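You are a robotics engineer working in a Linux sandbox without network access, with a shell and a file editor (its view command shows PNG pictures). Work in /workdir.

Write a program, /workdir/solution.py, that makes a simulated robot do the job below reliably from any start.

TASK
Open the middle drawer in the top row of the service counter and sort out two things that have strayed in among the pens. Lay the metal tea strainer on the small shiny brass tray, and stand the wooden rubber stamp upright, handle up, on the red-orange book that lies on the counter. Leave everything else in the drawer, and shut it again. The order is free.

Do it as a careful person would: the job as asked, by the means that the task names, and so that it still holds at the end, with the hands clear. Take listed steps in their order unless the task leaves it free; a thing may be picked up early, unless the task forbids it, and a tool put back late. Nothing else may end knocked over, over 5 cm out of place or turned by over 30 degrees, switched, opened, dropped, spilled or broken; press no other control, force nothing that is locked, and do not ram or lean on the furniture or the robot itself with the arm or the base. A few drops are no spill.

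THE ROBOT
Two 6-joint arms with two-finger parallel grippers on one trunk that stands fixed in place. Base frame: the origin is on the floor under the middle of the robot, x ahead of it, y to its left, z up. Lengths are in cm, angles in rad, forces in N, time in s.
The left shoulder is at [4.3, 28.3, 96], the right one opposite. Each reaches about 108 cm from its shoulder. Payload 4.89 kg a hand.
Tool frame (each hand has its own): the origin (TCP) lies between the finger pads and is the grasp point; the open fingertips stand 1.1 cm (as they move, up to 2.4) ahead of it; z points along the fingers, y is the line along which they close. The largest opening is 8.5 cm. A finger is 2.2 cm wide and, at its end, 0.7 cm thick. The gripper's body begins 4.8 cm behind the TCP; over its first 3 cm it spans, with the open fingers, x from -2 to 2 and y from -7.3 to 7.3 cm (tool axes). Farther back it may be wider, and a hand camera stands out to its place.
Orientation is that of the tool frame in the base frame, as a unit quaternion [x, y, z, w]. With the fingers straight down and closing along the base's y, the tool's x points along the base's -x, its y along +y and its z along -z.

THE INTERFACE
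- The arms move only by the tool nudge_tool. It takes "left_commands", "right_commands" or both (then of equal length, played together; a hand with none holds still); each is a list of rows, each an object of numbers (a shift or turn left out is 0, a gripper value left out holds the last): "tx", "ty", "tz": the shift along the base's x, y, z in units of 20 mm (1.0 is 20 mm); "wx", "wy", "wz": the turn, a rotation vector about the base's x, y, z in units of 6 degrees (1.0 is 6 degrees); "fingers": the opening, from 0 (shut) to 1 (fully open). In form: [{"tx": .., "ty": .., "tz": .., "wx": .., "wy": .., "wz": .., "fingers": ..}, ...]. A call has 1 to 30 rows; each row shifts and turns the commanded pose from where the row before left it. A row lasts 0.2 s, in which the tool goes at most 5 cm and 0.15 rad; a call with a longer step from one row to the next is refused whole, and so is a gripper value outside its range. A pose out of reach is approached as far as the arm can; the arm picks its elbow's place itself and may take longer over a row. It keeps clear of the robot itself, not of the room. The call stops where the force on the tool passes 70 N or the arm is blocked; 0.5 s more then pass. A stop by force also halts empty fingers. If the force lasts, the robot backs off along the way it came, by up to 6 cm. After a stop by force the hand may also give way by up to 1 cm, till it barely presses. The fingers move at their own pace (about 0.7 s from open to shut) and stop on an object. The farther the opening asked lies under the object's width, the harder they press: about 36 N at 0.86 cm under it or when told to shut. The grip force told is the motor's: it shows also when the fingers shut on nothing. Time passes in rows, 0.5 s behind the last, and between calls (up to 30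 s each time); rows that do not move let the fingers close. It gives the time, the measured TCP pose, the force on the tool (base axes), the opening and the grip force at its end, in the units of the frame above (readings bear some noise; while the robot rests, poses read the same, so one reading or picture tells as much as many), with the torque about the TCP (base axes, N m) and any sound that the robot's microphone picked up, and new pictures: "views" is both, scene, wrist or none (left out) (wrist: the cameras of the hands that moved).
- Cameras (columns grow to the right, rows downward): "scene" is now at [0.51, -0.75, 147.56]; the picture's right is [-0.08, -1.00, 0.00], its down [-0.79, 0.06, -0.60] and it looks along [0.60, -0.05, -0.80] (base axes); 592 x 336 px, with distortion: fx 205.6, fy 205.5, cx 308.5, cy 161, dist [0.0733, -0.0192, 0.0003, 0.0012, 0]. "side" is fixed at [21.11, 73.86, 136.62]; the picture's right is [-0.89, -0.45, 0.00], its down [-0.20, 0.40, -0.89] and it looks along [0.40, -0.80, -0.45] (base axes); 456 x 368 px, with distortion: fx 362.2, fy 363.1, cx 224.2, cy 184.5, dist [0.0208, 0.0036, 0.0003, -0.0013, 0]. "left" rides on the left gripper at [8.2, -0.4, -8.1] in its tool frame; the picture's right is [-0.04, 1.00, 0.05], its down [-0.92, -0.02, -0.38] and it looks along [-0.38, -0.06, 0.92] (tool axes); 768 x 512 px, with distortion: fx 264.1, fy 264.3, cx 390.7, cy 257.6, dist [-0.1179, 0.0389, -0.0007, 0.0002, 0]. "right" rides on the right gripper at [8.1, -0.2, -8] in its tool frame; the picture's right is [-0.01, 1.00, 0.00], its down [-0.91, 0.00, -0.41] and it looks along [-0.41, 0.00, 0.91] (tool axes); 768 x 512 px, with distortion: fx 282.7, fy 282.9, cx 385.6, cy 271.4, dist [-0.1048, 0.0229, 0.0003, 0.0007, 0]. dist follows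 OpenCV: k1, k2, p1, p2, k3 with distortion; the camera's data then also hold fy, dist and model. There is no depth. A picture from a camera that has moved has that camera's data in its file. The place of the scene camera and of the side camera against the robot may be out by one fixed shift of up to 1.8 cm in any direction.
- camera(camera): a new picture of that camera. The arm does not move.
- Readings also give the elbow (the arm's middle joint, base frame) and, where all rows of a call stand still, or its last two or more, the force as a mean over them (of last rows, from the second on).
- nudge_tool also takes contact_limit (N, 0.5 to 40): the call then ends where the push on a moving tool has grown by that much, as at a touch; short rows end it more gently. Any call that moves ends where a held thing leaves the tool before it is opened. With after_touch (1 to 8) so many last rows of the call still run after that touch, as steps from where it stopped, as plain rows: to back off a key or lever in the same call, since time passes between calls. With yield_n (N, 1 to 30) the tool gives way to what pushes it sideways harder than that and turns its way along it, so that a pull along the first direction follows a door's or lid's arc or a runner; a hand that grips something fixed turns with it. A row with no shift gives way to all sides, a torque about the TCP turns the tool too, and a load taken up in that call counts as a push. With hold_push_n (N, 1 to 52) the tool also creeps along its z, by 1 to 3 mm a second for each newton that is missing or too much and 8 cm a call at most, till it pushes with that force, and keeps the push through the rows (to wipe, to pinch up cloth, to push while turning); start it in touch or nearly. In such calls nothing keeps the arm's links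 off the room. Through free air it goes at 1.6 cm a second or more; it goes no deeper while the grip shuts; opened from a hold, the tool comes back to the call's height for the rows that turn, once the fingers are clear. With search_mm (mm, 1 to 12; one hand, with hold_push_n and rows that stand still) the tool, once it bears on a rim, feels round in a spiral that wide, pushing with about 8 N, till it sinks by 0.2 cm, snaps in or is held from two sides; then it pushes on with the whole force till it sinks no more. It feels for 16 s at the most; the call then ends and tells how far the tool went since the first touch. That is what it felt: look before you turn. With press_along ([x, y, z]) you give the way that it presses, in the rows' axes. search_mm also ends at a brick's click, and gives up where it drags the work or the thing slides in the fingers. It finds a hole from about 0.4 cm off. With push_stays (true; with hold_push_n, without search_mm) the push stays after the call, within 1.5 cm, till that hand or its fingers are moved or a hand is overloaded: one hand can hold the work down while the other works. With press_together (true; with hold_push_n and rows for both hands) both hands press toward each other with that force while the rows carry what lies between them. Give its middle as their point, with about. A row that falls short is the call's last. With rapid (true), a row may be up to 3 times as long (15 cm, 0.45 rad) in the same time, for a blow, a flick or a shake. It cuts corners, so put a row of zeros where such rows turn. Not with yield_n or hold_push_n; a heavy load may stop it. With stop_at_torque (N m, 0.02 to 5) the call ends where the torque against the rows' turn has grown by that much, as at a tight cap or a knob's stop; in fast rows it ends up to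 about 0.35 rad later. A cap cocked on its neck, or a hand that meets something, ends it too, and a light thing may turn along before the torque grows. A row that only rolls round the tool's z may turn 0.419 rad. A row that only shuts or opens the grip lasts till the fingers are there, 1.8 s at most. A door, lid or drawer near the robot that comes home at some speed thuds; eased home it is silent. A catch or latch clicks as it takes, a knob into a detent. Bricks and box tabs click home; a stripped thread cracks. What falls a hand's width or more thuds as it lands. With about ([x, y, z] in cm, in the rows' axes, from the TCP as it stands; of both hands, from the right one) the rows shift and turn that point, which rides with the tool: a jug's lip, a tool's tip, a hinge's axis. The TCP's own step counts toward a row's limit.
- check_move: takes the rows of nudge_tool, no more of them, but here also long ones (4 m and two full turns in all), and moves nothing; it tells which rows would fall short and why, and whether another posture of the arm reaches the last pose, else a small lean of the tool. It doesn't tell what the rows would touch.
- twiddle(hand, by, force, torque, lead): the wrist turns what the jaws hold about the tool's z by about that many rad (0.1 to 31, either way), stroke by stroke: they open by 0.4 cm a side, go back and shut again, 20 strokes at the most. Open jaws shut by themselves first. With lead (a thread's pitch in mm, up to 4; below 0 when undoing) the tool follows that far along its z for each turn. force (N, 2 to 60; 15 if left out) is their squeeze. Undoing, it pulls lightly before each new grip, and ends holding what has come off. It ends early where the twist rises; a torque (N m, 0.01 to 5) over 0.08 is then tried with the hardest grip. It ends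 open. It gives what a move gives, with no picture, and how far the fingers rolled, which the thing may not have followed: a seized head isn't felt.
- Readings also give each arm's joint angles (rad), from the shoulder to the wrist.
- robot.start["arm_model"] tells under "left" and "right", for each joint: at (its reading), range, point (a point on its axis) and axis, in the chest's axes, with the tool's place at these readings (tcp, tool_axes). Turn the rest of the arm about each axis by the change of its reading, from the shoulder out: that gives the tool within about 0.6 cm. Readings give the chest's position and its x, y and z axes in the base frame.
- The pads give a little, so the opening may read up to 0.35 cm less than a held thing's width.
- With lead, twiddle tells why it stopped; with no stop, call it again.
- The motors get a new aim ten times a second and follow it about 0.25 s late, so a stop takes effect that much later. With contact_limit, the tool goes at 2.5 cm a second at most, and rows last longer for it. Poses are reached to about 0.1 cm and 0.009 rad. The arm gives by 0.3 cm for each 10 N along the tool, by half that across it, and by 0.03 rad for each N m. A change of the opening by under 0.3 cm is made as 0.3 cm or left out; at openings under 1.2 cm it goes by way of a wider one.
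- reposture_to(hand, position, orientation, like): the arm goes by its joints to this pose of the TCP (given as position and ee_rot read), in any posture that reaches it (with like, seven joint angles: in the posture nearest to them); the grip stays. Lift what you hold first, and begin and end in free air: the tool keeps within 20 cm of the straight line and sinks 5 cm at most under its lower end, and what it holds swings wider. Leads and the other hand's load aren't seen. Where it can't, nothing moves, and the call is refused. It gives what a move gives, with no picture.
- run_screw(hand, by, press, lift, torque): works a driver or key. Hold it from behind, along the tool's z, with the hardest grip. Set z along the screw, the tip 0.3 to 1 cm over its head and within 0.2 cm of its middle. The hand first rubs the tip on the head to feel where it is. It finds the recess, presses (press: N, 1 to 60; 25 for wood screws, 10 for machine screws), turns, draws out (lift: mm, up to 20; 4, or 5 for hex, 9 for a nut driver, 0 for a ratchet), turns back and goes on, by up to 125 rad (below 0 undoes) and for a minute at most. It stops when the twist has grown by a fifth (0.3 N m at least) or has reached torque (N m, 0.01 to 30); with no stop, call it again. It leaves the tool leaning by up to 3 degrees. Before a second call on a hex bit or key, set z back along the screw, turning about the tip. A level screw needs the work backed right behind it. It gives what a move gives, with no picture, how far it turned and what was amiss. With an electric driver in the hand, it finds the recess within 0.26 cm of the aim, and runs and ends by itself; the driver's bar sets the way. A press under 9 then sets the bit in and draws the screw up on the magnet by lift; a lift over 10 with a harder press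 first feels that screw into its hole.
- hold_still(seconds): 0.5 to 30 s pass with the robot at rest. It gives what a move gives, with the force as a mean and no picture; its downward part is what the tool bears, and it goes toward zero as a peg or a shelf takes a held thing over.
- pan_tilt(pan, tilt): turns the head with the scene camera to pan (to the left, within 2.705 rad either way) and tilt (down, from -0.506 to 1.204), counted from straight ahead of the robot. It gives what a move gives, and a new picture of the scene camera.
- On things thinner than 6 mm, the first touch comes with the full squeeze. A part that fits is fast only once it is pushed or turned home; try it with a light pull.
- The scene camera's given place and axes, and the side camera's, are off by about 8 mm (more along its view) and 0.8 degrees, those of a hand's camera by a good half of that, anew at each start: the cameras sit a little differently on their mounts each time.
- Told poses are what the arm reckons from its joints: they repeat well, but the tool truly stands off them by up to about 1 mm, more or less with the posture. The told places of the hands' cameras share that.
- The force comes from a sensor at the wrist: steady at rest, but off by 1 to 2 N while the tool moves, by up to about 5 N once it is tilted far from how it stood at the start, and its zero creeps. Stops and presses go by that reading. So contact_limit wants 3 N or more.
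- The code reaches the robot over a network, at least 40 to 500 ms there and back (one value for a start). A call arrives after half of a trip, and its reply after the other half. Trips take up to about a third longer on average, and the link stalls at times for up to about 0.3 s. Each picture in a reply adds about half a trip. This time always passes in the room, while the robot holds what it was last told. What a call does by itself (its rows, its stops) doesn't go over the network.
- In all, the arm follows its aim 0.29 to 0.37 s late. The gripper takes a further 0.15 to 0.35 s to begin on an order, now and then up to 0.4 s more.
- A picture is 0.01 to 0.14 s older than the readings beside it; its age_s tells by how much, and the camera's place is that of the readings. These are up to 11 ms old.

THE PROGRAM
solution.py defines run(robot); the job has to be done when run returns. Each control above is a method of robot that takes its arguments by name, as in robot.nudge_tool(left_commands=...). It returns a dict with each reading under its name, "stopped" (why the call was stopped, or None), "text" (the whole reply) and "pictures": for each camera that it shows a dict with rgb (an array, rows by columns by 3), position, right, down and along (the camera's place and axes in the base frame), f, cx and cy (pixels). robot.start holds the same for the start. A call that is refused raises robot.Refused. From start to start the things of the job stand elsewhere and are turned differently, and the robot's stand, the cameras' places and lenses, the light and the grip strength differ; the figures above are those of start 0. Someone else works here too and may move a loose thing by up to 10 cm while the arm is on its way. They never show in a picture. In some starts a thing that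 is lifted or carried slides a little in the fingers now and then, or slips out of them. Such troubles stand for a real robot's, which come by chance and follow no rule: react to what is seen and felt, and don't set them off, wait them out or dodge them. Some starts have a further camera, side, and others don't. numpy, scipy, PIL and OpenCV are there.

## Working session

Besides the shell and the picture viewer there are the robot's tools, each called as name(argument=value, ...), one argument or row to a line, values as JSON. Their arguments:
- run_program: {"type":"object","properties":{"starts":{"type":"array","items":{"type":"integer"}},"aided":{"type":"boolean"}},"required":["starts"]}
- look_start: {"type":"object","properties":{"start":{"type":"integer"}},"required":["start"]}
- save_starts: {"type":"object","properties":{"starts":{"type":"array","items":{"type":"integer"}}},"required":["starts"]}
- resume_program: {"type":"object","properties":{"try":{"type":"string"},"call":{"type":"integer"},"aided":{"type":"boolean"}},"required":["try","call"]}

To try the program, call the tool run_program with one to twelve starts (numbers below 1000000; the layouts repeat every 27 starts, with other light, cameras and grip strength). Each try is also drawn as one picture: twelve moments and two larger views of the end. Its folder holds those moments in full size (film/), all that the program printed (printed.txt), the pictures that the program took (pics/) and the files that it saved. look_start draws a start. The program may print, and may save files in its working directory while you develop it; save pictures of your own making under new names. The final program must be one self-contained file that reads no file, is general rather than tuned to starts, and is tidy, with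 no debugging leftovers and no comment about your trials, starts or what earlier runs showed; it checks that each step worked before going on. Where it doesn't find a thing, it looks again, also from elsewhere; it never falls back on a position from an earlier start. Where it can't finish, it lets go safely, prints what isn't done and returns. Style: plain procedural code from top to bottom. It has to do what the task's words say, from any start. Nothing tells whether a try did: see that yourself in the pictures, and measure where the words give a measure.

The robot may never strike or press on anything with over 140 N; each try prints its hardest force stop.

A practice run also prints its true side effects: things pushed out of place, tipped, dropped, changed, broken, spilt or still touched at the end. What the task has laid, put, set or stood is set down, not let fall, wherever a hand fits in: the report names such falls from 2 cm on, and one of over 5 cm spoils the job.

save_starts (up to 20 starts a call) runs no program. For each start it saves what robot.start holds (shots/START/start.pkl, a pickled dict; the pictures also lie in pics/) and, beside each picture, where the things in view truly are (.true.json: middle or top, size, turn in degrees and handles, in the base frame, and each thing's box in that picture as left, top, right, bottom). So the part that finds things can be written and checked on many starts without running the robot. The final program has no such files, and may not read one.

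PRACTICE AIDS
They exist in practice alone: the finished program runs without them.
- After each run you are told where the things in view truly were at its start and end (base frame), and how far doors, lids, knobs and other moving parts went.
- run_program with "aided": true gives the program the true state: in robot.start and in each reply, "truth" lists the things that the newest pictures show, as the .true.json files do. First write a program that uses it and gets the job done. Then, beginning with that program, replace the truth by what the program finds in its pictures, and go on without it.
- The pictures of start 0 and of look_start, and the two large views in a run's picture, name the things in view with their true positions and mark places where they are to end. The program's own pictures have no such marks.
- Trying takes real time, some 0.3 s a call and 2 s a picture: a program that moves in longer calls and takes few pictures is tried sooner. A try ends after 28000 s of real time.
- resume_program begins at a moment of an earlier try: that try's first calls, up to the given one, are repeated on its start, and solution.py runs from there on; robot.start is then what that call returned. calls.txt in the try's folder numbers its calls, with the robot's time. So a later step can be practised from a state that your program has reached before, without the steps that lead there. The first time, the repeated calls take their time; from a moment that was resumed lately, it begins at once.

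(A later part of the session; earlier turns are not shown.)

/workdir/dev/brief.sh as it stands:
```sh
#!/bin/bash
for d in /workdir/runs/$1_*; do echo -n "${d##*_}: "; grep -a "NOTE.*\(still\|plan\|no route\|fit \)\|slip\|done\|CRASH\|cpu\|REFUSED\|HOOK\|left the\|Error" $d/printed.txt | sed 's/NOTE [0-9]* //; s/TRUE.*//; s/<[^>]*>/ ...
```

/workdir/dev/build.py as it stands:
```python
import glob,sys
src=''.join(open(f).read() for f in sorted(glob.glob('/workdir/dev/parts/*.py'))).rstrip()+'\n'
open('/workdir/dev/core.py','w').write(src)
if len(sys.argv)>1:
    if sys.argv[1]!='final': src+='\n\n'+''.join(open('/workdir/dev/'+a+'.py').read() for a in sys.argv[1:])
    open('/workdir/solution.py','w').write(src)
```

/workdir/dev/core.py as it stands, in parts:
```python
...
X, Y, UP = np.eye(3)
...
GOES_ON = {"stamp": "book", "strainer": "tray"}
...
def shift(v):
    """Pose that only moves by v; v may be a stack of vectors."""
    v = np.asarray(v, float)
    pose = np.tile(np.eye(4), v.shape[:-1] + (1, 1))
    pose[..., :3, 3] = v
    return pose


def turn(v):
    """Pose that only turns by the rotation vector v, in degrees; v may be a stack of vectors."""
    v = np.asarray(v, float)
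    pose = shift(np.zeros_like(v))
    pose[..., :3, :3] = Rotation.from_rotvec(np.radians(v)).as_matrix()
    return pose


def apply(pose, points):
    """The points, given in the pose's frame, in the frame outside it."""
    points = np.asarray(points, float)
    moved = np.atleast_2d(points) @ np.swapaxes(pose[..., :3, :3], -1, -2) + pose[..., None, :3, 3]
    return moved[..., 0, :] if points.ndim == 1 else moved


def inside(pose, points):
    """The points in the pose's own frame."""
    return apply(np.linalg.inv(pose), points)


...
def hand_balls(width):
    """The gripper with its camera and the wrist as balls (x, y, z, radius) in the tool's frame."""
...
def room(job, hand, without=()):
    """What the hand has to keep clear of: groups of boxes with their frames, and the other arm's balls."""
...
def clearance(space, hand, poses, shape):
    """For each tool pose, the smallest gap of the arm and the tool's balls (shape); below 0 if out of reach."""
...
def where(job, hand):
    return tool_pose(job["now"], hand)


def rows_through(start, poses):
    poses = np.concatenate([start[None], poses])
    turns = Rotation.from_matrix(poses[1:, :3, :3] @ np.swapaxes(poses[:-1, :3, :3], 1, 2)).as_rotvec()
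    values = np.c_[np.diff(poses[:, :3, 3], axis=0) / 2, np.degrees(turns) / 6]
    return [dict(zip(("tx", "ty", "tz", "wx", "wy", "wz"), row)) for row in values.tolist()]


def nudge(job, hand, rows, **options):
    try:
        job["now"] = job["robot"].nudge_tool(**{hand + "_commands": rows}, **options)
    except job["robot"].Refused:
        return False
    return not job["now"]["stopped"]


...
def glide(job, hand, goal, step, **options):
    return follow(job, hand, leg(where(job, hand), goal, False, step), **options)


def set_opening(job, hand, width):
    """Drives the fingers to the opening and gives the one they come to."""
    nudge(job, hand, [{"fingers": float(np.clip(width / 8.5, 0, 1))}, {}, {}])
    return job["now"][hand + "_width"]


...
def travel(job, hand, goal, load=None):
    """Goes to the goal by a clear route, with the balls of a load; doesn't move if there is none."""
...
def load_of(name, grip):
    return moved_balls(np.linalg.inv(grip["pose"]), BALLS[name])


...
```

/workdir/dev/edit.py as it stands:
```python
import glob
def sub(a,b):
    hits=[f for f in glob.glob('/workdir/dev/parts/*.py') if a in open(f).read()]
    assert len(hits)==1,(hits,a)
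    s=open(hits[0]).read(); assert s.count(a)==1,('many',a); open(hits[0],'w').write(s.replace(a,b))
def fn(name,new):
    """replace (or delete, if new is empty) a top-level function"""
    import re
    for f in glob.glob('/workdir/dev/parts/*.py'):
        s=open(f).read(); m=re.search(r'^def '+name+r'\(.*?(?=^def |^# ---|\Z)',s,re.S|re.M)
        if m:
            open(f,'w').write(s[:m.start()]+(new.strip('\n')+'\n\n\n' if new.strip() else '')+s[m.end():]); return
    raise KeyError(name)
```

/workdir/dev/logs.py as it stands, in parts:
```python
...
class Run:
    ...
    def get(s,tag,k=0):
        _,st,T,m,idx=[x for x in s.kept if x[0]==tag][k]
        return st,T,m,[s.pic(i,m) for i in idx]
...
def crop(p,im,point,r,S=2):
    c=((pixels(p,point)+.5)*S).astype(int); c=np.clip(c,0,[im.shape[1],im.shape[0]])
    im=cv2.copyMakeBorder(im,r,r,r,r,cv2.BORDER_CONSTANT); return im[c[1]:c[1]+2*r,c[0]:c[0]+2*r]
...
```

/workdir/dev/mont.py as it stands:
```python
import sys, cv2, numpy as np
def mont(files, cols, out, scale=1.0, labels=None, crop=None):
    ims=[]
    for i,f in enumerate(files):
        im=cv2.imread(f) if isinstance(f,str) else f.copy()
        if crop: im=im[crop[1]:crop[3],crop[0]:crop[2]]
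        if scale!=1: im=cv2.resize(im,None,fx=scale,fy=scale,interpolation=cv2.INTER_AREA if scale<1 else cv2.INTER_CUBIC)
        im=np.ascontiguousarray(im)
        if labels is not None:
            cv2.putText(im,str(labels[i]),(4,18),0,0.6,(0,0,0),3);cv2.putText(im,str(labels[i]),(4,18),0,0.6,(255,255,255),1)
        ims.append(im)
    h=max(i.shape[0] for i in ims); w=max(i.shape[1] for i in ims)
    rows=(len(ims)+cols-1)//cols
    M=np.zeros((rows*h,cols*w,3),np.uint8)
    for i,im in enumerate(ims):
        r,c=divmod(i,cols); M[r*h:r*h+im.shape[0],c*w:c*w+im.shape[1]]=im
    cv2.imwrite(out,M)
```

View /workdir/dev/m0.png

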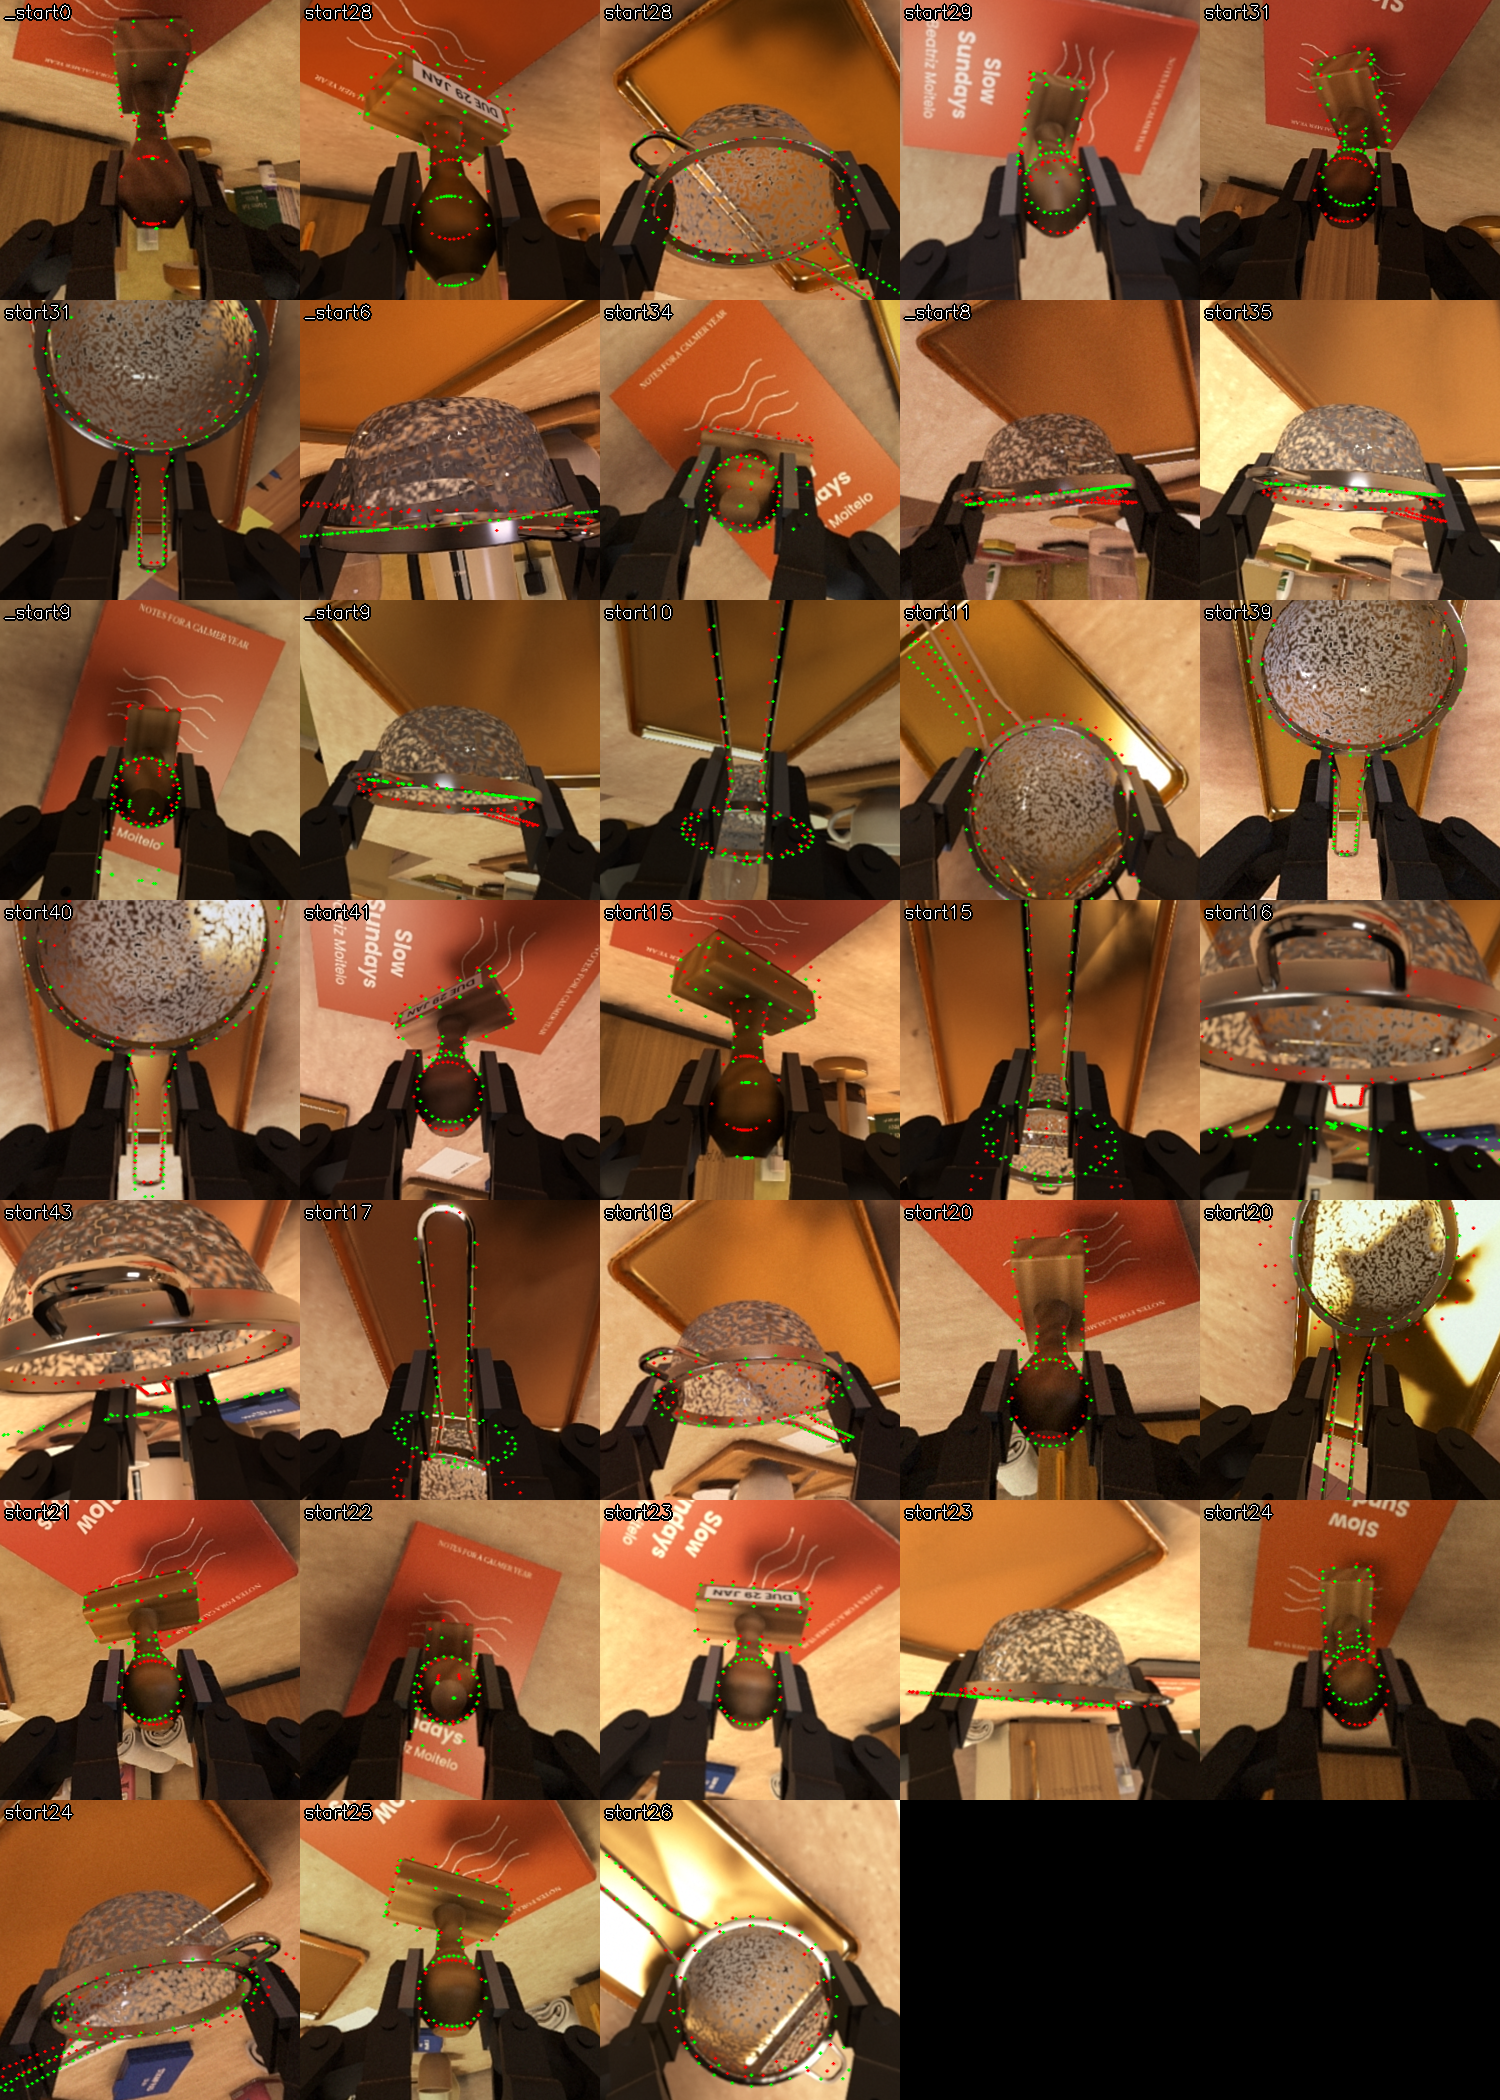

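```bash
cd /workdir && for d in 011_start15 011_start20 013_start29 013_start30 012_start11; do echo $d; grep -a "plan strainer" runs/$d/printed.txt | cut -c1-150;  grep -a -A4 "still tray" runs/$d/printed.txt | tail -4 | cut -c1-100; done; for d in 011_start15 013_start28; do grep -a "plan stamp" runs/$d/printed.txt | cut -c1-150;  grep -a -A4 "still book" runs/$d/printed.txt | tail -4 | cut -c1-100; done
```

```text
011_start15
NOTE 115 plan strainer right 0.10 1.60 <[ 56.05 -25.64  60.8 ] yaw 178.8 tilt 176.3> <[ 79.6  -30.88  87.8 ] yaw 148.2 tilt 176.3> 284 9 
  call 130 198.1 right 10 [79.63, -30.89, 90.04] F [0.1, 0.5, 1.5] w 1.82 stopped in row 10 (right h
  call 131 199.8 right 3 [79.62, -30.89, 90.03] F [-0.4, 0.4, 0.1] w 3.83 
  call 132 202.3 right 9 [79.14, -30.61, 98.06] F [0.4, 0.4, -0.1] w 3.83 
  call 134 204.3 right 6 [76.05, -21.96, 107.0] F [0.2, 0.3, 0.0] w 3.83 
011_start20
NOTE 103 plan strainer right 1.57 1.60 <[ 40.12 -17.34  61.5 ] yaw 96.9 tilt 167.7> <[ 85.04 -28.83  88.5 ] yaw 20.6 tilt 167.7> 237 14 
  call 119 219.4 right 9 [85.12, -28.79, 90.89] F [-0.8, 0.4, 0.4] w 1.72 stopped in row 9 (right ha
  call 120 221.5 right 3 [85.02, -28.87, 90.92] F [-0.5, 0.6, -0.1] w 3.84 
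  call 121 224.2 right 9 [85.08, -30.54, 98.69] F [-0.8, 0.6, -0.1] w 3.84 
  call 123 230.1 right 23 [80.88, -19.18, 107.71] F [-0.6, 0.1, -0.2] w 3.84 
013_start29
NOTE 115 plan strainer right 0.43 1.60 <[55.69 -9.03 61.33] yaw -159.3 tilt 176.3> <[ 83.32 -23.06  88.33] yaw -113.4 tilt 176.3> 491 41 
  call 132 224.7 right 10 [83.35, -23.06, 89.86] F [0.5, 0.0, 0.5] w 1.77 
  call 133 226.9 right 25 [83.35, -23.07, 89.09] F [1.0, 0.4, 1.7] w 1.77 stopped in row 8 (right ha
  call 134 hold_still {'seconds': 0.8}
  call 135 230.2 right 3 [83.35, -23.07, 89.1] F [1.2, 0.2, 0.6] w 3.81 
013_start30
NOTE 115 plan strainer left 0.09 1.60 <[ 37.48 -12.08  61.3 ] yaw 108.2 tilt 173.7> <[77.57 -5.95 88.3 ] yaw 116.0 tilt 173.7> 742 9 
  call 130 199.9 left 10 [77.55, -6.04, 89.84] F [-0.7, -1.4, 0.0] w 1.81 
  call 131 202.8 left 25 [77.54, -5.97, 88.36] F [0.7, -0.9, 1.3] w 1.81 stopped in row 12 (left han
  call 132 hold_still {'seconds': 0.8}
  call 133 205.9 left 3 [77.53, -5.95, 88.34] F [0.4, -0.8, 0.0] w 3.81 
012_start11
NOTE 99 plan strainer right 4.17 6.40 <[ 40.53 -27.84  62.  ] yaw -64.5 tilt 149.6> <[ 75.66 -44.75  89.  ] yaw -58.2 tilt 149.6> 5 3 
  call 114 187.1 right 9 [75.65, -44.76, 90.46] F [1.6, 0.0, 1.3] w 6.44 
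  call 115 189.9 right 25 [75.7, -44.81, 89.03] F [0.7, -0.2, 2.6] w 6.44 stopped in row 11 (right h
  call 116 191.6 right 3 [75.71, -44.81, 89.03] F [1.0, 0.4, 2.3] w 8.47 
  call 117 194.1 right 9 [73.27, -41.59, 95.94] F [1.7, -0.7, 1.3] w 8.47 
NOTE 85 plan stamp right 1.41 2.70 <[ 65.96 -14.43  64.12] yaw -152.5 tilt 140.0> <[98.06  0.05 93.12] yaw -146.2 tilt 140.0> 49 17 
  call 100 150.3 right 10 [98.14, 0.06, 94.63] F [-0.9, 1.0, -0.3] w 3.0 
  call 101 154.2 right 25 [98.16, 0.01, 92.14] F [-0.6, 1.1, 1.2] w 3.0 stopped in row 17 (right han
  call 102 155.9 right 3 [98.15, 0.0, 92.14] F [-0.6, 0.9, 0.0] w 5.21 
  call 103 158.4 right 9 [93.86, -2.93, 98.21] F [-0.6, 1.5, -0.2] w 5.21 
NOTE 71 plan stamp right 0.59 2.70 <[53.13 -3.11 64.89] yaw -142.8 tilt 160.0> <[88.87  5.58 93.89] yaw -154.9 tilt 160.0> 725 86 
  call 85 147.1 right 9 [88.94, 5.63, 95.4] F [-0.1, -0.3, -0.6] w 2.83 
  call 86 151.0 right 25 [88.89, 5.61, 93.13] F [0.1, -0.7, 0.7] w 2.83 stopped in row 16 (right han
  call 87 hold_still {'seconds': 0.8}
  call 88 154.4 right 3 [88.89, 5.61, 93.12] F [0.3, -0.7, -0.3] w 5.16 
```

```bash
cd /workdir/dev && python3 - <<'E'
from edit import *
fn('lower','''
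def lower(job, hand, tool):
    """Lowers the held thing toward the tool pose until it is felt to touch down, however it has slid in the fingers."""
    glide(job, hand, shift(1.5 * UP) @ tool, 0.5, contact_limit=4)
    glide(job, hand, shift(-3 * UP) @ tool, 0.2, contact_limit=4)
''')
E
cat > hook.py <<'E'


# emulated slips (dev only)
_H = {}
_carry, _follow = carry, follow


def _drop(job, hand, poses):
    rows = rows_through(where(job, hand), poses)
    rows[0]['fingers'] = 1.0
    nudge(job, hand, rows)


def carry(job, name, hand, grip, origin):
    rng = _H.setdefault('rng', np.random.default_rng(int(abs(job['counter'][0, 3]) * 1e4)))
    if name in _H:
        return _carry(job, name, hand, grip, origin)
    _H[name] = kind = rng.choice(_KINDS[name])
    print('HOOK', name, kind)
    if kind == 'mid':
        _H['left'] = rng.uniform(8, 60)
        tool = _carry(job, name, hand, grip, origin)
        _H['left'] = None
        return tool
    if kind == 'base':
        a = rng.uniform(0, 7)
        job['things'][GOES_ON[name]] = job['things'][GOES_ON[name]] @ shift(rng.uniform(3, 8) * np.array([np.cos(a), np.sin(a), 0])) @ turn(rng.uniform(-20, 20) * UP)
        return _carry(job, name, hand, grip, origin)
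    if kind == 'none':
        return _carry(job, name, hand, grip, origin)
    load = load_of(name, grip)
    if kind != 'tilt drawer':
        _carry(job, name, hand, grip, origin)
    here = where(job, hand)
    for _ in range(600):
        a = rng.uniform(0, 7)
        thing = here @ np.linalg.inv(grip['pose'])
        axis = thing[:3, 0] * rng.choice([-1, 1]) if name == 'stamp' else np.array([np.cos(a), np.sin(a), 0])
        off = np.r_[rng.normal(0, 2 if kind == 'tilt base' else 7, 2), rng.uniform(0, 5) + 5 * (name == 'strainer')] - 6 * (kind == 'tilt counter') * job['counter'][:3, 0]
        goal = shift(here[:3, 3] + off) @ turn(rng.uniform(-90, 90) * UP) @ turn(axis * (60 if name == 'stamp' else 115)) @ shift(-here[:3, 3]) @ here
        if kind != 'tilt drawer' and inside(job['counter'], goal[:3, 3])[0] < 9:
            continue
        if clearance(room(job, hand), hand, goal[None], np.vstack([hand_balls(8.5), load]))[0] > 1 and travel(job, hand, goal, load):
            break
    _drop(job, hand, np.array([where(job, hand)] * 4))
    glide(job, hand, where(job, hand) @ shift(-3 * UP), 1)
    set_opening(job, hand, 0)
    return None


def follow(job, hand, poses, aim=None, **options):
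    if _H.get('left') is None:
        return _follow(job, hand, poses, aim, **options)
    way = np.cumsum(np.linalg.norm(np.diff(np.r_[where(job, hand)[None], poses][:, :3, 3], axis=0), axis=1))
    if way[-1] < _H['left']:
        _H['left'] -= way[-1]
        return _follow(job, hand, poses, aim, **options)
    k = min(max(1, np.searchsorted(way, _H['left'])), len(poses) - 1)
    _H['left'] = None
    _follow(job, hand, poses[:k])
    _drop(job, hand, poses[k:k + 4])
    print('HOOK dropped at', inside(job['counter'], where(job, hand)[:3, 3]).round())
    set_opening(job, hand, 0)
    return False


_KINDS = {'stamp': ['mid', 'tilt drawer', 'tilt base', 'tilt counter'], 'strainer': ['mid', 'mid', 'base', 'tilt counter']}
E
python3 build.py debug hook && timeout 200 python3 mock.py ../runs/013_start30 | grep -a "HOOK\|CRASH\|Error\|slip" | head
```

```text
HOOK strainer mid
HOOK dropped at [ -9. -11.  11.]
```

run_program(
  starts=[1,2,3,4,5,7,12,13],
  aided=true,
)

```text
start 1: the program ran to its end; ended at 630 s after 339 calls; force stops 0; side effects: stamp tipped; stamp was dropped, not set down; picture: runs/014_start1/film.png
truly, at the start (base frame, cm): middle top drawer middle [80.3, -12.1, 61.7], slid to 0.0 (shut 0.0, open 40.0); book middle [89.0, 5.8, 85.7], turned -110.0 degrees; brass tray top [79.5, -30.4, 85.0], turned 37.0 degrees; brass tray middle [79.5, -30.4, 85.3], turned 37.0 degrees; cover of slow sundays middle [89.0, 5.7, 87.0], turned to -0.0 degrees (shut 0.0, open 178.0)
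truly, at the end (base frame, cm): middle top drawer middle [80.3, -12.1, 61.7], slid to 0.0 (shut 0.0, open 40.0); rubber stamp middle [78.9, 9.4, 87.9], turned 4.0 degrees; book middle [89.0, 5.8, 85.7], turned 149.0 degrees; tea strainer middle [79.3, -30.1, 87.4], turned -139.0 degrees; brass tray top [79.5, -30.4, 85.0], turned 37.0 degrees
truly, parts that move: middle top drawer slides from 0 (shut) to 400 (open) mm: 0 at the start, 0 to 393.8 on the way, 0 at the end; cover of slow sundays turns from 0 (shut) to 178 (open) degrees: -0 at the start, -0 to -0 on the way, -0 at the end; middle second drawer slides from 0 (shut) to 400 (open) mm: 0 at the start, 0 to 0 on the way, 0 at the end; left top drawer slides from 0 (shut) to 400 (open) mm: 45.4 at the start, 45.4 to 45.4 on the way, 45.4 at the end; towel warmer door turns from 0 (shut) to 110 (open) degrees: 0 at the start, 0 to 0 on the way, 0 at the end; towel warmer switch turns from 0 (shut) to 44 (open) degrees: 0 at the start, 0 to 0 on the way, 0 at the end; ink pad lid turns from 0 (shut) to 120 (open) degrees: -0 at the start, -0 to -0 on the way, -0 at the end; right top drawer slides from 0 (shut) to 400 (open) mm: 0 at the start, 0 to 0 on the way, 0 at the end

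start 2: the program ran to its end; ended at 646 s after 459 calls; force stops 0; side effects: none; picture: runs/014_start2/film.png
truly, at the start (base frame, cm): middle top drawer middle [82.8, 7.1, 61.5], slid to 0.0 (shut 0.0, open 40.0); book middle [88.3, 28.5, 85.5], turned -76.0 degrees; brass tray top [82.9, -24.0, 84.7], turned 67.0 degrees; cover of slow sundays middle [88.4, 28.3, 86.8], turned to -0.0 degrees (shut 0.0, open 178.0); brass tray middle [82.9, -24.0, 85.0], turned 67.0 degrees
truly, at the end (base frame, cm): middle top drawer middle [82.8, 7.1, 61.5], slid to 0.0 (shut 0.0, open 40.0); rubber stamp middle [88.5, 28.6, 90.8], turned 27.0 degrees; book middle [88.3, 28.5, 85.5], turned -52.0 degrees; tea strainer middle [83.0, -23.9, 87.1], turned -111.0 degrees; brass tray top [82.9, -24.0, 84.7], turned 67.0 degrees
truly, parts that move: middle top drawer slides from 0 (shut) to 400 (open) mm: 0 at the start, 0 to 394.1 on the way, 0 at the end; cover of slow sundays turns from 0 (shut) to 178 (open) degrees: -0 at the start, -0 to -0 on the way, -0 at the end; towel warmer switch turns from 0 (shut) to 44 (open) degrees: 0 at the start, 0 to 0 on the way, 0 at the end; middle second drawer slides from 0 (shut) to 400 (open) mm: 73.6 at the start, 73.6 to 73.6 on the way, 73.6 at the end; towel warmer door turns from 0 (shut) to 110 (open) degrees: 0 at the start, 0 to 0 on the way, 0 at the end; lamp button slides from 0 (shut) to 2 (open) mm: -0 at the start, -0 to -0 on the way, -0 at the end; right top drawer slides from 0 (shut) to 400 (open) mm: 0 at the start, 0 to 0 on the way, 0 at the end

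start 3: the program ran to its end; ended at 349 s after 214 calls; force stops 0; side effects: tea strainer was let fall 3 cm into its place; picture: runs/014_start3/film.png
truly, at the start (base frame, cm): middle top drawer middle [81.3, 3.7, 61.6], slid to 0.0 (shut 0.0, open 40.0); book middle [87.3, 22.6, 85.6], turned -98.0 degrees; brass tray top [77.3, -5.3, 84.8], turned 116.0 degrees; brass tray middle [77.3, -5.3, 85.1], turned 116.0 degrees; cover of slow sundays middle [87.2, 22.4, 86.9], turned to -0.0 degrees (shut 0.0, open 178.0)
truly, at the end (base frame, cm): middle top drawer middle [81.3, 3.7, 61.6], slid to 0.0 (shut 0.0, open 40.0); rubber stamp middle [87.3, 22.3, 90.9], turned 126.0 degrees; book middle [87.3, 22.6, 85.6], turned -96.0 degrees; tea strainer middle [77.9, -7.1, 87.5], turned 116.0 degrees; brass tray top [77.3, -5.3, 84.8], turned 116.0 degrees
truly, parts that move: middle top drawer slides from 0 (shut) to 400 (open) mm: 0 at the start, 0 to 392.8 on the way, 0 at the end; cover of slow sundays turns from 0 (shut) to 178 (open) degrees: -0 at the start, -0 to -0 on the way, -0 at the end; middle second drawer slides from 0 (shut) to 400 (open) mm: 0 at the start, 0 to 0 on the way, 0 at the end; left top drawer slides from 0 (shut) to 400 (open) mm: 0 at the start, 0 to 0 on the way, 0 at the end; towel warmer door turns from 0 (shut) to 110 (open) degrees: 0 at the start, 0 to 0 on the way, 0 at the end; towel warmer switch turns from 0 (shut) to 44 (open) degrees: 0 at the start, 0 to 0 on the way, 0 at the end; lamp button slides from 0 (shut) to 2 (open) mm: -0 at the start, -0 to -0 on the way, -0 at the end; right top drawer slides from 0 (shut) to 400 (open) mm: 0 at the start, 0 to 0 on the way, 0 at the end

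start 4: the program ran to its end; ended at 487 s after 265 calls; force stops 0; side effects: none; picture: runs/014_start4/film.png
truly, at the start (base frame, cm): middle top drawer middle [85.4, 2.3, 63.1], slid to 3.41 (shut 0.0, open 40.0); book middle [95.3, 19.4, 87.1], turned -72.0 degrees; tea strainer middle [79.5, -11.3, 61.8], turned -4.0 degrees; brass tray top [80.5, -5.1, 86.4], turned -51.0 degrees; cover of slow sundays middle [95.4, 19.2, 88.4], turned to -0.0 degrees (shut 0.0, open 178.0); brass tray middle [80.5, -5.1, 86.7], turned -51.0 degrees
truly, at the end (base frame, cm): middle top drawer middle [88.8, 2.4, 63.1], slid to 0.0 (shut 0.0, open 40.0); rubber stamp middle [95.3, 19.8, 92.5], turned 56.0 degrees; book middle [95.3, 19.4, 87.1], turned 58.0 degrees; tea strainer middle [80.0, -4.3, 88.8], turned -51.0 degrees; brass tray top [80.5, -5.1, 86.4], turned -51.0 degrees
truly, parts that move: middle top drawer slides from 0 (shut) to 400 (open) mm: 34.1 at the start, -0 to 392.7 on the way, 0 at the end; cover of slow sundays turns from 0 (shut) to 178 (open) degrees: -0 at the start, -0 to -0 on the way, -0 at the end; lamp button slides from 0 (shut) to 2 (open) mm: -0 at the start, -0 to -0 on the way, -0 at the end; middle second drawer slides from 0 (shut) to 400 (open) mm: 0 at the start, 0 to 0 on the way, 0 at the end; left top drawer slides from 0 (shut) to 400 (open) mm: 0 at the start, 0 to 0 on the way, 0 at the end; towel warmer door turns from 0 (shut) to 110 (open) degrees: 0 at the start, 0 to 0 on the way, 0 at the end; towel warmer switch turns from 0 (shut) to 44 (open) degrees: 0 at the start, 0 to 0 on the way, 0 at the end; ink pad lid turns from 0 (shut) to 120 (open) degrees: -0 at the start, -0 to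 -0 on the way, -0 at the end

start 5: the program ran to its end; ended at 407 s after 268 calls; force stops 0; side effects: strainer was dropped, not set down; stamp was dropped, not set down; picture: runs/014_start5/film.png
truly, at the start (base frame, cm): middle top drawer middle [77.4, -4.9, 61.8], slid to 7.16 (shut 0.0, open 40.0); rubber stamp middle [66.8, -0.5, 62.0], turned 23.0 degrees; book middle [91.2, 13.7, 85.8], turned -103.0 degrees; brass tray top [81.3, -11.4, 85.1], turned 156.0 degrees; cover of slow sundays middle [91.2, 13.6, 87.1], turned to -0.0 degrees (shut 0.0, open 178.0); brass tray middle [81.3, -11.4, 85.4], turned 156.0 degrees
truly, at the end (base frame, cm): middle top drawer middle [84.5, -4.9, 61.8], slid to 0.0 (shut 0.0, open 40.0); rubber stamp middle [91.4, 13.4, 91.2], turned 15.0 degrees; book middle [91.2, 13.7, 85.8], turned -90.0 degrees; tea strainer middle [81.6, -11.6, 87.4], turned -24.0 degrees; brass tray top [81.3, -11.4, 85.1], turned 156.0 degrees
truly, parts that move: middle top drawer slides from 0 (shut) to 400 (open) mm: 71.6 at the start, -0 to 395.1 on the way, 0 at the end; cover of slow sundays turns from 0 (shut) to 178 (open) degrees: -0 at the start, -0 to -0 on the way, -0 at the end; middle second drawer slides from 0 (shut) to 400 (open) mm: 59.5 at the start, 59.5 to 59.5 on the way, 59.5 at the end; towel warmer door turns from 0 (shut) to 110 (open) degrees: 0 at the start, 0 to 0 on the way, 0 at the end; lamp button slides from 0 (shut) to 2 (open) mm: -0 at the start, -0 to -0 on the way, -0 at the end; left top drawer slides from 0 (shut) to 400 (open) mm: 0 at the start, 0 to 0 on the way, 0 at the end; ink pad lid turns from 0 (shut) to 120 (open) degrees: -0 at the start, -0 to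 -0 on the way, -0 at the end; towel warmer switch turns from 0 (shut) to 44 (open) degrees: 0 at the start, 0 to 0 on the way, 0 at the end

start 7: the program ran to its end; ended at 658 s after 349 calls; force stops 0; side effects: stamp was dropped, not set down; picture: runs/014_start7/film.png
truly, at the start (base frame, cm): middle top drawer middle [83.7, 1.5, 62.8], slid to 5.42 (shut 0.0, open 40.0); rubber stamp middle [81.8, -4.3, 62.9], turned 1.0 degrees; book middle [96.7, 19.1, 86.8], turned -88.0 degrees; brass tray top [97.8, -1.1, 86.0], turned 162.0 degrees
truly, at the end (base frame, cm): middle top drawer middle [89.1, 1.8, 62.8], slid to 0.0 (shut 0.0, open 40.0); rubber stamp middle [96.8, 19.1, 92.1], turned -119.0 degrees; book middle [96.7, 19.1, 86.8], turned -83.0 degrees; tea strainer middle [97.9, -0.9, 88.4], turned 165.0 degrees; brass tray top [97.8, -1.1, 86.0], turned 162.0 degrees
truly, parts that move: middle top drawer slides from 0 (shut) to 400 (open) mm: 54.2 at the start, -0 to 395.5 on the way, 0 at the end; cover of slow sundays turns from 0 (shut) to 178 (open) degrees: -0 at the start, -0 to -0 on the way, -0 at the end; middle second drawer slides from 0 (shut) to 400 (open) mm: 0 at the start, 0 to 0 on the way, 0 at the end; towel warmer door turns from 0 (shut) to 110 (open) degrees: 0 at the start, 0 to 0 on the way, 0 at the end; lamp button slides from 0 (shut) to 2 (open) mm: -0 at the start, -0 to -0 on the way, -0 at the end; left top drawer slides from 0 (shut) to 400 (open) mm: 0 at the start, 0 to 0 on the way, 0 at the end; towel warmer switch turns from 0 (shut) to 44 (open) degrees: 0 at the start, 0 to 0 on the way, 0 at the end; ink pad lid turns from 0 (shut) to 120 (open) degrees: -0 at the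 start, -0 to -0 on the way, -0 at the end

start 12: the program ran to its end; ended at 449 s after 295 calls; force stops 0; side effects: strainer was dropped, not set down; stamp was dropped, not set down; picture: runs/014_start12/film.png
truly, at the start (base frame, cm): middle top drawer middle [85.3, 4.1, 61.3], slid to 0.0 (shut 0.0, open 40.0); book middle [90.0, 23.8, 85.3], turned -70.0 degrees; brass tray top [80.3, -16.2, 84.6], turned -172.0 degrees; cover of slow sundays middle [90.0, 23.6, 86.6], turned to -0.0 degrees (shut 0.0, open 178.0); brass tray middle [80.3, -16.2, 84.9], turned -172.0 degrees
truly, at the end (base frame, cm): middle top drawer middle [85.3, 4.1, 61.3], slid to 0.01 (shut 0.0, open 40.0); rubber stamp middle [83.9, 24.4, 90.7], turned 80.0 degrees; book middle [90.0, 23.8, 85.3], turned 156.0 degrees; tea strainer middle [80.1, -16.5, 87.0], turned 9.0 degrees; brass tray top [80.3, -16.2, 84.6], turned -172.0 degrees
truly, parts that move: middle top drawer slides from 0 (shut) to 400 (open) mm: 0 at the start, 0 to 390 on the way, 0.1 at the end; cover of slow sundays turns from 0 (shut) to 178 (open) degrees: -0 at the start, -0 to -0 on the way, -0 at the end; middle second drawer slides from 0 (shut) to 400 (open) mm: 0 at the start, 0 to 0 on the way, 0 at the end; towel warmer door turns from 0 (shut) to 110 (open) degrees: 0 at the start, 0 to 0 on the way, 0 at the end; lamp button slides from 0 (shut) to 2 (open) mm: -0 at the start, -0 to -0 on the way, -0 at the end; towel warmer switch turns from 0 (shut) to 44 (open) degrees: 0 at the start, 0 to 0 on the way, 0 at the end; right top drawer slides from 0 (shut) to 400 (open) mm: 0 at the start, 0 to 0 on the way, 0 at the end; ink pad lid turns from 0 (shut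) to 120 (open) degrees: -0 at the start, -0 to -0 on the way, -0 at the end

start 13: the program ran to its end; ended at 546 s after 299 calls; force stops 0; side effects: pen was pushed out of place; picture: runs/014_start13/film.png
truly, at the start (base frame, cm): middle top drawer middle [83.8, 2.2, 62.6], slid to 0.0 (shut 0.0, open 40.0); book middle [87.9, 23.1, 86.6], turned -88.0 degrees; brass tray top [76.9, -22.7, 85.8], turned -25.0 degrees; brass tray middle [76.9, -22.7, 86.1], turned -25.0 degrees
truly, at the end (base frame, cm): middle top drawer middle [83.8, 2.2, 62.6], slid to 0.0 (shut 0.0, open 40.0); rubber stamp middle [87.9, 23.0, 91.9], turned 120.0 degrees; book middle [87.9, 23.1, 86.6], turned -92.0 degrees; tea strainer middle [77.2, -22.7, 88.2], turned 155.0 degrees; brass tray top [76.9, -22.7, 85.8], turned -25.0 degrees
truly, parts that move: middle top drawer slides from 0 (shut) to 400 (open) mm: 0 at the start, 0 to 391.7 on the way, 0 at the end; cover of slow sundays turns from 0 (shut) to 178 (open) degrees: -0 at the start, -0 to -0 on the way, -0 at the end; towel warmer door turns from 0 (shut) to 110 (open) degrees: 0 at the start, 0 to 0 on the way, 0 at the end; middle second drawer slides from 0 (shut) to 400 (open) mm: 0 at the start, 0 to 0 on the way, 0 at the end; towel warmer switch turns from 0 (shut) to 44 (open) degrees: 0 at the start, 0 to 0 on the way, 0 at the end; right top drawer slides from 0 (shut) to 400 (open) mm: 0 at the start, 0 to 0 on the way, 0 at the end
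```

```bash
cd /workdir && dev/brief.sh 014 1100
```

```text
start1: fit R 0.44 |fit S 0.34 |plan S right 0.62 2.70 727 87 |still S 0.41 |still S 0.43 |HOOK S tilt base|still book 0.73 |The S slipped out of the fingers.|fit S 0.18 |fit S 0.17 |fit S 0.20 |fit S 0.27 |no plan S 0 0 |fit R 0.44 |plan R right 1.09 6.40 431 9 |still R 0.57 |still R 0.60 |HOOK R tilt counter|still tray 0.65 |no route right False |fit R 0.45 |plan R right 1.07 6.40 398 11 |still R 0.57 |still R 0.63 |still tray 0.70 |fit R 0.43 |fit S 0.20 |fit S 0.16 |fit S 0.21 |fit S 0.25 |fit S 0.16 |fit S 0.21 |no plan S 0 0 |fit R 0.42 |Not done: standing the S on the book.|cpu 72.3|
start12: fit R 0.49 |fit S 0.38 |plan S left 0.45 2.70 473 19 |still S 0.35 |still S 0.39 |HOOK S tilt base|still book 0.69 |The S slipped out of the fingers.|fit S 0.44 |plan S left 38.58 1.95 38 26 |still S 0.63 |still S 0.49 |still book 0.49 |fit S 0.43 |plan S left 12.13 2.70 212 212 |still S 0.60 |still S 0.59 |still book 0.43 |fit S 0.36 |fit R 0.49 |plan R right 0.21 1.60 600 25 |still R 0.51 |still R 0.55 |HOOK R mid|HOOK dropped at [ 5. -17. 10.]|The R slipped out of the fingers.|fit R 0.11 |fit R 0.09 |fit R 0.48 |plan R right 1.03 6.40 188 11 |still R 0.60 |still R 0.52 |still tray 0.57 |fit R 0.49 |fit S 0.42 |All done.|cpu 52.2|
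start13: fit R 0.38 |fit S 0.35 |plan S left 0.31 2.70 648 28 |still S 0.51 |still S 0.51 |HOOK S mid|HOOK dropped at [ 6. 16. 13.]|The S slipped out of the fingers.|fit S 0.16 |fit S 0.15 |fit S 0.41 |plan S right 34.14 2.70 139 139 |still S 0.35 |still S 0.29 |still book 0.78 |fit S 0.37 |plan S left 0.23 2.70 1543 108 |still S 0.36 |still S 0.45 |still book 0.67 |fit S 0.32 |fit R 0.46 |plan R right 0.30 1.60 763 14 |still R 0.39 |still R 0.49 |HOOK R base|still tray 0.04 |still tray 0.56 |fit R 0.41 |fit S 0.33 |All done.|cpu 52.2|
start2: fit R 0.48 |fit S 0.34 |plan S left 0.02 2.70 791 9 |still S 0.27 |still S 0.31 |HOOK S tilt drawer|The S slipped out of the fingers.|fit S 0.21 |fit S 0.20 |fit S 0.21 |fit S 0.16 |fit S 0.13 |fit S 0.14 |plan S left 41.12 1.95 44 20 |still S -0.17 |fit S 0.21 |fit S 0.20 |fit S 0.21 |fit S 0.17 |fit S 0.12 |fit S 0.16 |plan S right 45.14 1.95 26 12 |still S 0.04 |fit S 0.21 |fit S 0.20 |fit S 0.20 |fit S 0.16 |fit S 0.12 |fit S 0.15 |no plan S 0 0 |fit R 0.39 |plan R right 0.36 1.60 98 24 |still R 0.45 |still R 0.47 |HOOK R base|still tray 0.07 |still tray 0.55 |fit R 0.40 |fit S 0.33 |plan S left 0.20 2.70 1418 114 |still S 0.33 |still S 0.42 |still book 0.54 |fit S 0.32 |All done.|cpu 109.1|
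start3: fit R 0.40 |fit S 0.31 |plan S left 0.01 2.70 691 9 |still S 0.34 |still S 0.32 |HOOK S tilt counter|still book 0.72 |The S slipped out of the fingers.|fit S 0.47 |plan S left 7.45 2.70 166 164 |still S 0.42 |still S 0.51 |still book 0.68 |fit S 0.33 |fit R 0.41 |plan R left 0.10 1.60 729 9 |still R 0.64 |still R 0.65 |HOOK R tilt counter|still tray 0.49 |The R slipped out of the fingers.|fit R 0.42 |fit S 0.33 |All done.|cpu 35.7|
start4: fit R 0.36 |fit S 0.35 |plan S left 0.84 2.70 156 35 |still S 0.31 |still S 0.35 |HOOK S mid|HOOK dropped at [19. 16. 14.]|The S slipped out of the fingers.|fit S 0.33 |plan S left 40.32 1.95 69 45 |still S 0.46 |still S 0.45 |still book 0.64 |fit S 0.42 |plan S left 9.44 2.70 138 138 |still S 0.71 |still S 0.64 |still book 0.65 |fit S 0.35 |fit R 0.42 |plan R right 0.38 1.60 570 12 |still R 0.50 |still R 0.48 |HOOK R mid|HOOK dropped at [-22. -14. -2.]|The R slipped out of the fingers.|fit R 0.37 |plan R right 0.16 1.60 554 10 |still R 0.51 |still R 0.46 |still tray 0.68 |fit R 0.42 |fit S 0.36 |All done.|cpu 42.8|
start5: fit R 0.51 |fit S 0.34 |plan S left 0.60 2.70 665 39 |still S 0.42 |still S 0.35 |HOOK S tilt counter|still book 0.61 |The S slipped out of the fingers.|fit S 0.42 |plan S left 32.79 2.70 122 77 |still S 0.48 |still S 0.55 |still book 0.55 |fit S 0.40 |plan S left 0.44 2.70 1183 35 |still S 0.43 |still S 0.40 |still book 0.65 |fit S 0.33 |fit R 0.43 |plan R right 0.32 1.60 544 13 |still R 0.64 |still R 0.63 |HOOK R mid|HOOK dropped at [-14. -12. 12.]|The R slipped out of the fingers.|fit R 0.47 |plan R right 0.11 1.60 646 15 |still R 0.65 |still R 0.73 |still tray 0.79 |fit R 0.44 |fit S 0.35 |All done.|cpu 39.5|
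start7: fit R 0.49 |fit S 0.40 |plan S left 0.63 2.70 1619 188 |still S 0.35 |still S 0.14 |fit S 0.39 |plan S left 0.43 2.70 1627 82 |still S 0.40 |still S 0.45 |HOOK S tilt counter|still book 0.73 |The S slipped out of the fingers.|fit S 0.38 |plan S left 38.59 1.95 28 28 |still S 0.36 |still S 0.39 |still book 0.33 |fit S 0.42 |plan S left 9.57 2.70 139 139 |still S 0.65 |still S 0.58 | call 160 302.9 left 4 [82.3, 31.97, 97.58] F [0.1, 0.7, -0.|The S slipped out of the fingers.|fit S 0.41 |plan S left 7.76 2.70 176 172 |still S 0.38 |still S -0.07 |fit S 0.38 |plan S left 8.31 2.70 152 150 |still S 0.54 |still S 0.52 |still book 0.16 |fit S 0.31 |fit R 0.44 |plan R left 1.59 1.60 287 192 |still R 0.52 |still R 0.50 |HOOK R mid|HOOK dropped at [-17. -16. -10.]|The R slipped out of the fingers.|fit R 0.49 |plan R right 2.41 6.40 370 226 |still R 0.65 |still R 0.57 |still tray 0.66 |fit R 0.40 |fit S 0.30 |All done.|cpu 82.3|
```

```bash
cd /workdir/dev && grep -a -B3 -A1 "call 160 " ../runs/014_start7/printed.txt | cut -c1-200; for s in 1 2 7; do grep -a "fit stamp" ../runs/014_start$s/printed.txt | head -5 | cut -c1-170; done; cat > t29.py <<'E'
from logs import *
ims=[]
for d,tag,k in (('014_start1','find stamp',1),('014_start1','find stamp',4),('014_start2','find stamp',1),('014_start13','find stamp',0),('014_start13','find stamp',3),('014_start13','find strainer',1)):
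    r=Run(d); st,T,m,ps=r.get(tag,k); P=np.array(T['rubber stamp']['centre'])
    S=2.5
    if '13' in d: S=1; P=apply(r.C,[-15,5,-26])
    for p in ps[:2]:
        im=cv2.resize(p['rgb'][...,::-1],None,fx=S,fy=S,interpolation=cv2.INTER_CUBIC); ims.append(crop(p,im,P,180,S))
mont(ims,4,'m0.png',1)
E
python3 t29.py
```

```text
  call 156 295.9 left 10 [81.38, 31.57, 88.67] F [0.1, 0.6, -0.1] w 4.45 
  call 157 298.1 left 3 [81.38, 31.57, 88.69] F [0.2, 0.5, 0.3] w 2.92 
  call 158 300.9 left 9 [82.4, 31.97, 93.48] F [-0.1, 0.9, -0.7] w 2.92 
  call 160 302.9 left 4 [82.3, 31.97, 97.58] F [0.1, 0.7, -0.1] w 0.0 stopped in row 4 (left hand): the held thing left the tool; the commanded pose is now the measured one
  call 161 hold_still {'seconds': 0.8}
NOTE 71 fit stamp <[53.24 -2.94 58.01] yaw 82.3 tilt 0.0> 0.34 (0.34)  TRUE [53.3, -2.9, 61.9] -97.0 0
NOTE 102 fit stamp <[77.39  9.05 90.61] yaw -172.1 tilt 112.0> 0.18 (0.14 0.13 0.18 0.11 0.18 0.11)  TRUE [78.9, 9.4, 87.9] 4.0 136
NOTE 114 fit stamp <[77.49  3.58 88.21] yaw -86.9 tilt 112.0> 0.17 (0.12 0.08 0.16 0.09 0.17 0.12)  TRUE [78.9, 9.4, 87.9] 4.0 136
NOTE 126 fit stamp <[37.88  1.12 61.61] yaw -91.7 tilt 112.0> 0.20 (0.17 0.15 0.19 0.12 0.20 0.12)  TRUE [78.9, 9.4, 87.9] 4.0 136
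NOTE 138 fit stamp <[81.49  9.59 90.68] yaw 12.3 tilt 133.6> 0.27 (0.19 0.21 0.18 0.16 0.23 0.27)  TRUE [78.9, 9.4, 87.9] 4.0 136
NOTE 73 fit stamp <[55.43 -0.93 57.74] yaw 80.1 tilt 0.0> 0.34 (0.34)  TRUE [55.4, -0.9, 61.6] 79.0 0
NOTE 99 fit stamp <[38.82 12.98 61.34] yaw 96.0 tilt 112.0> 0.21 (0.19 0.16 0.20 0.19 0.21 0.12)  TRUE [48.7, -8.8, 61.3] -7.0 48
NOTE 111 fit stamp <[49.07 -4.46 60.45] yaw -2.6 tilt 85.7> 0.20 (0.18 0.19 0.18 0.20 0.16 0.13)  TRUE [48.7, -8.8, 61.3] -7.0 48
NOTE 123 fit stamp <[38.37 16.68 61.34] yaw 96.5 tilt 112.0> 0.21 (0.20 0.17 0.19 0.18 0.21 0.12)  TRUE [48.7, -8.8, 61.3] -7.0 48
NOTE 135 fit stamp <[81.37 22.91 88.29] yaw 104.9 tilt 91.5> 0.16 (0.15 0.11 0.16 0.10 0.15 0.07)  TRUE [48.7, -8.8, 61.3] -7.0 48
NOTE 68 fit stamp <[47.73 -5.87 58.99] yaw 0.3 tilt 0.0> 0.40 (0.40)  TRUE [47.8, -5.9, 62.9] 1.0 0
NOTE 89 fit stamp <[47.79 -5.77 58.99] yaw 180.0 tilt 0.0> 0.39 (0.39)  TRUE [47.8, -5.9, 62.9] 1.0 0
NOTE 120 fit stamp <[94.7  18.22 89.54] yaw 34.9 tilt 91.5> 0.38 (0.13 0.12 0.38)  TRUE [96.8, 15.1, 89.7] 35.0 90
NOTE 149 fit stamp <[74.37 31.12 87.14] yaw 92.8 tilt 91.5> 0.42 (0.15 0.15 0.42)  TRUE [78.3, 31.3, 87.1] 93.0 90
NOTE 173 fit stamp <[77.88 32.45 87.14] yaw -77.9 tilt 91.5> 0.41 (0.17 0.15 0.41)  TRUE [74.0, 31.7, 87.1] 102.0 90
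```

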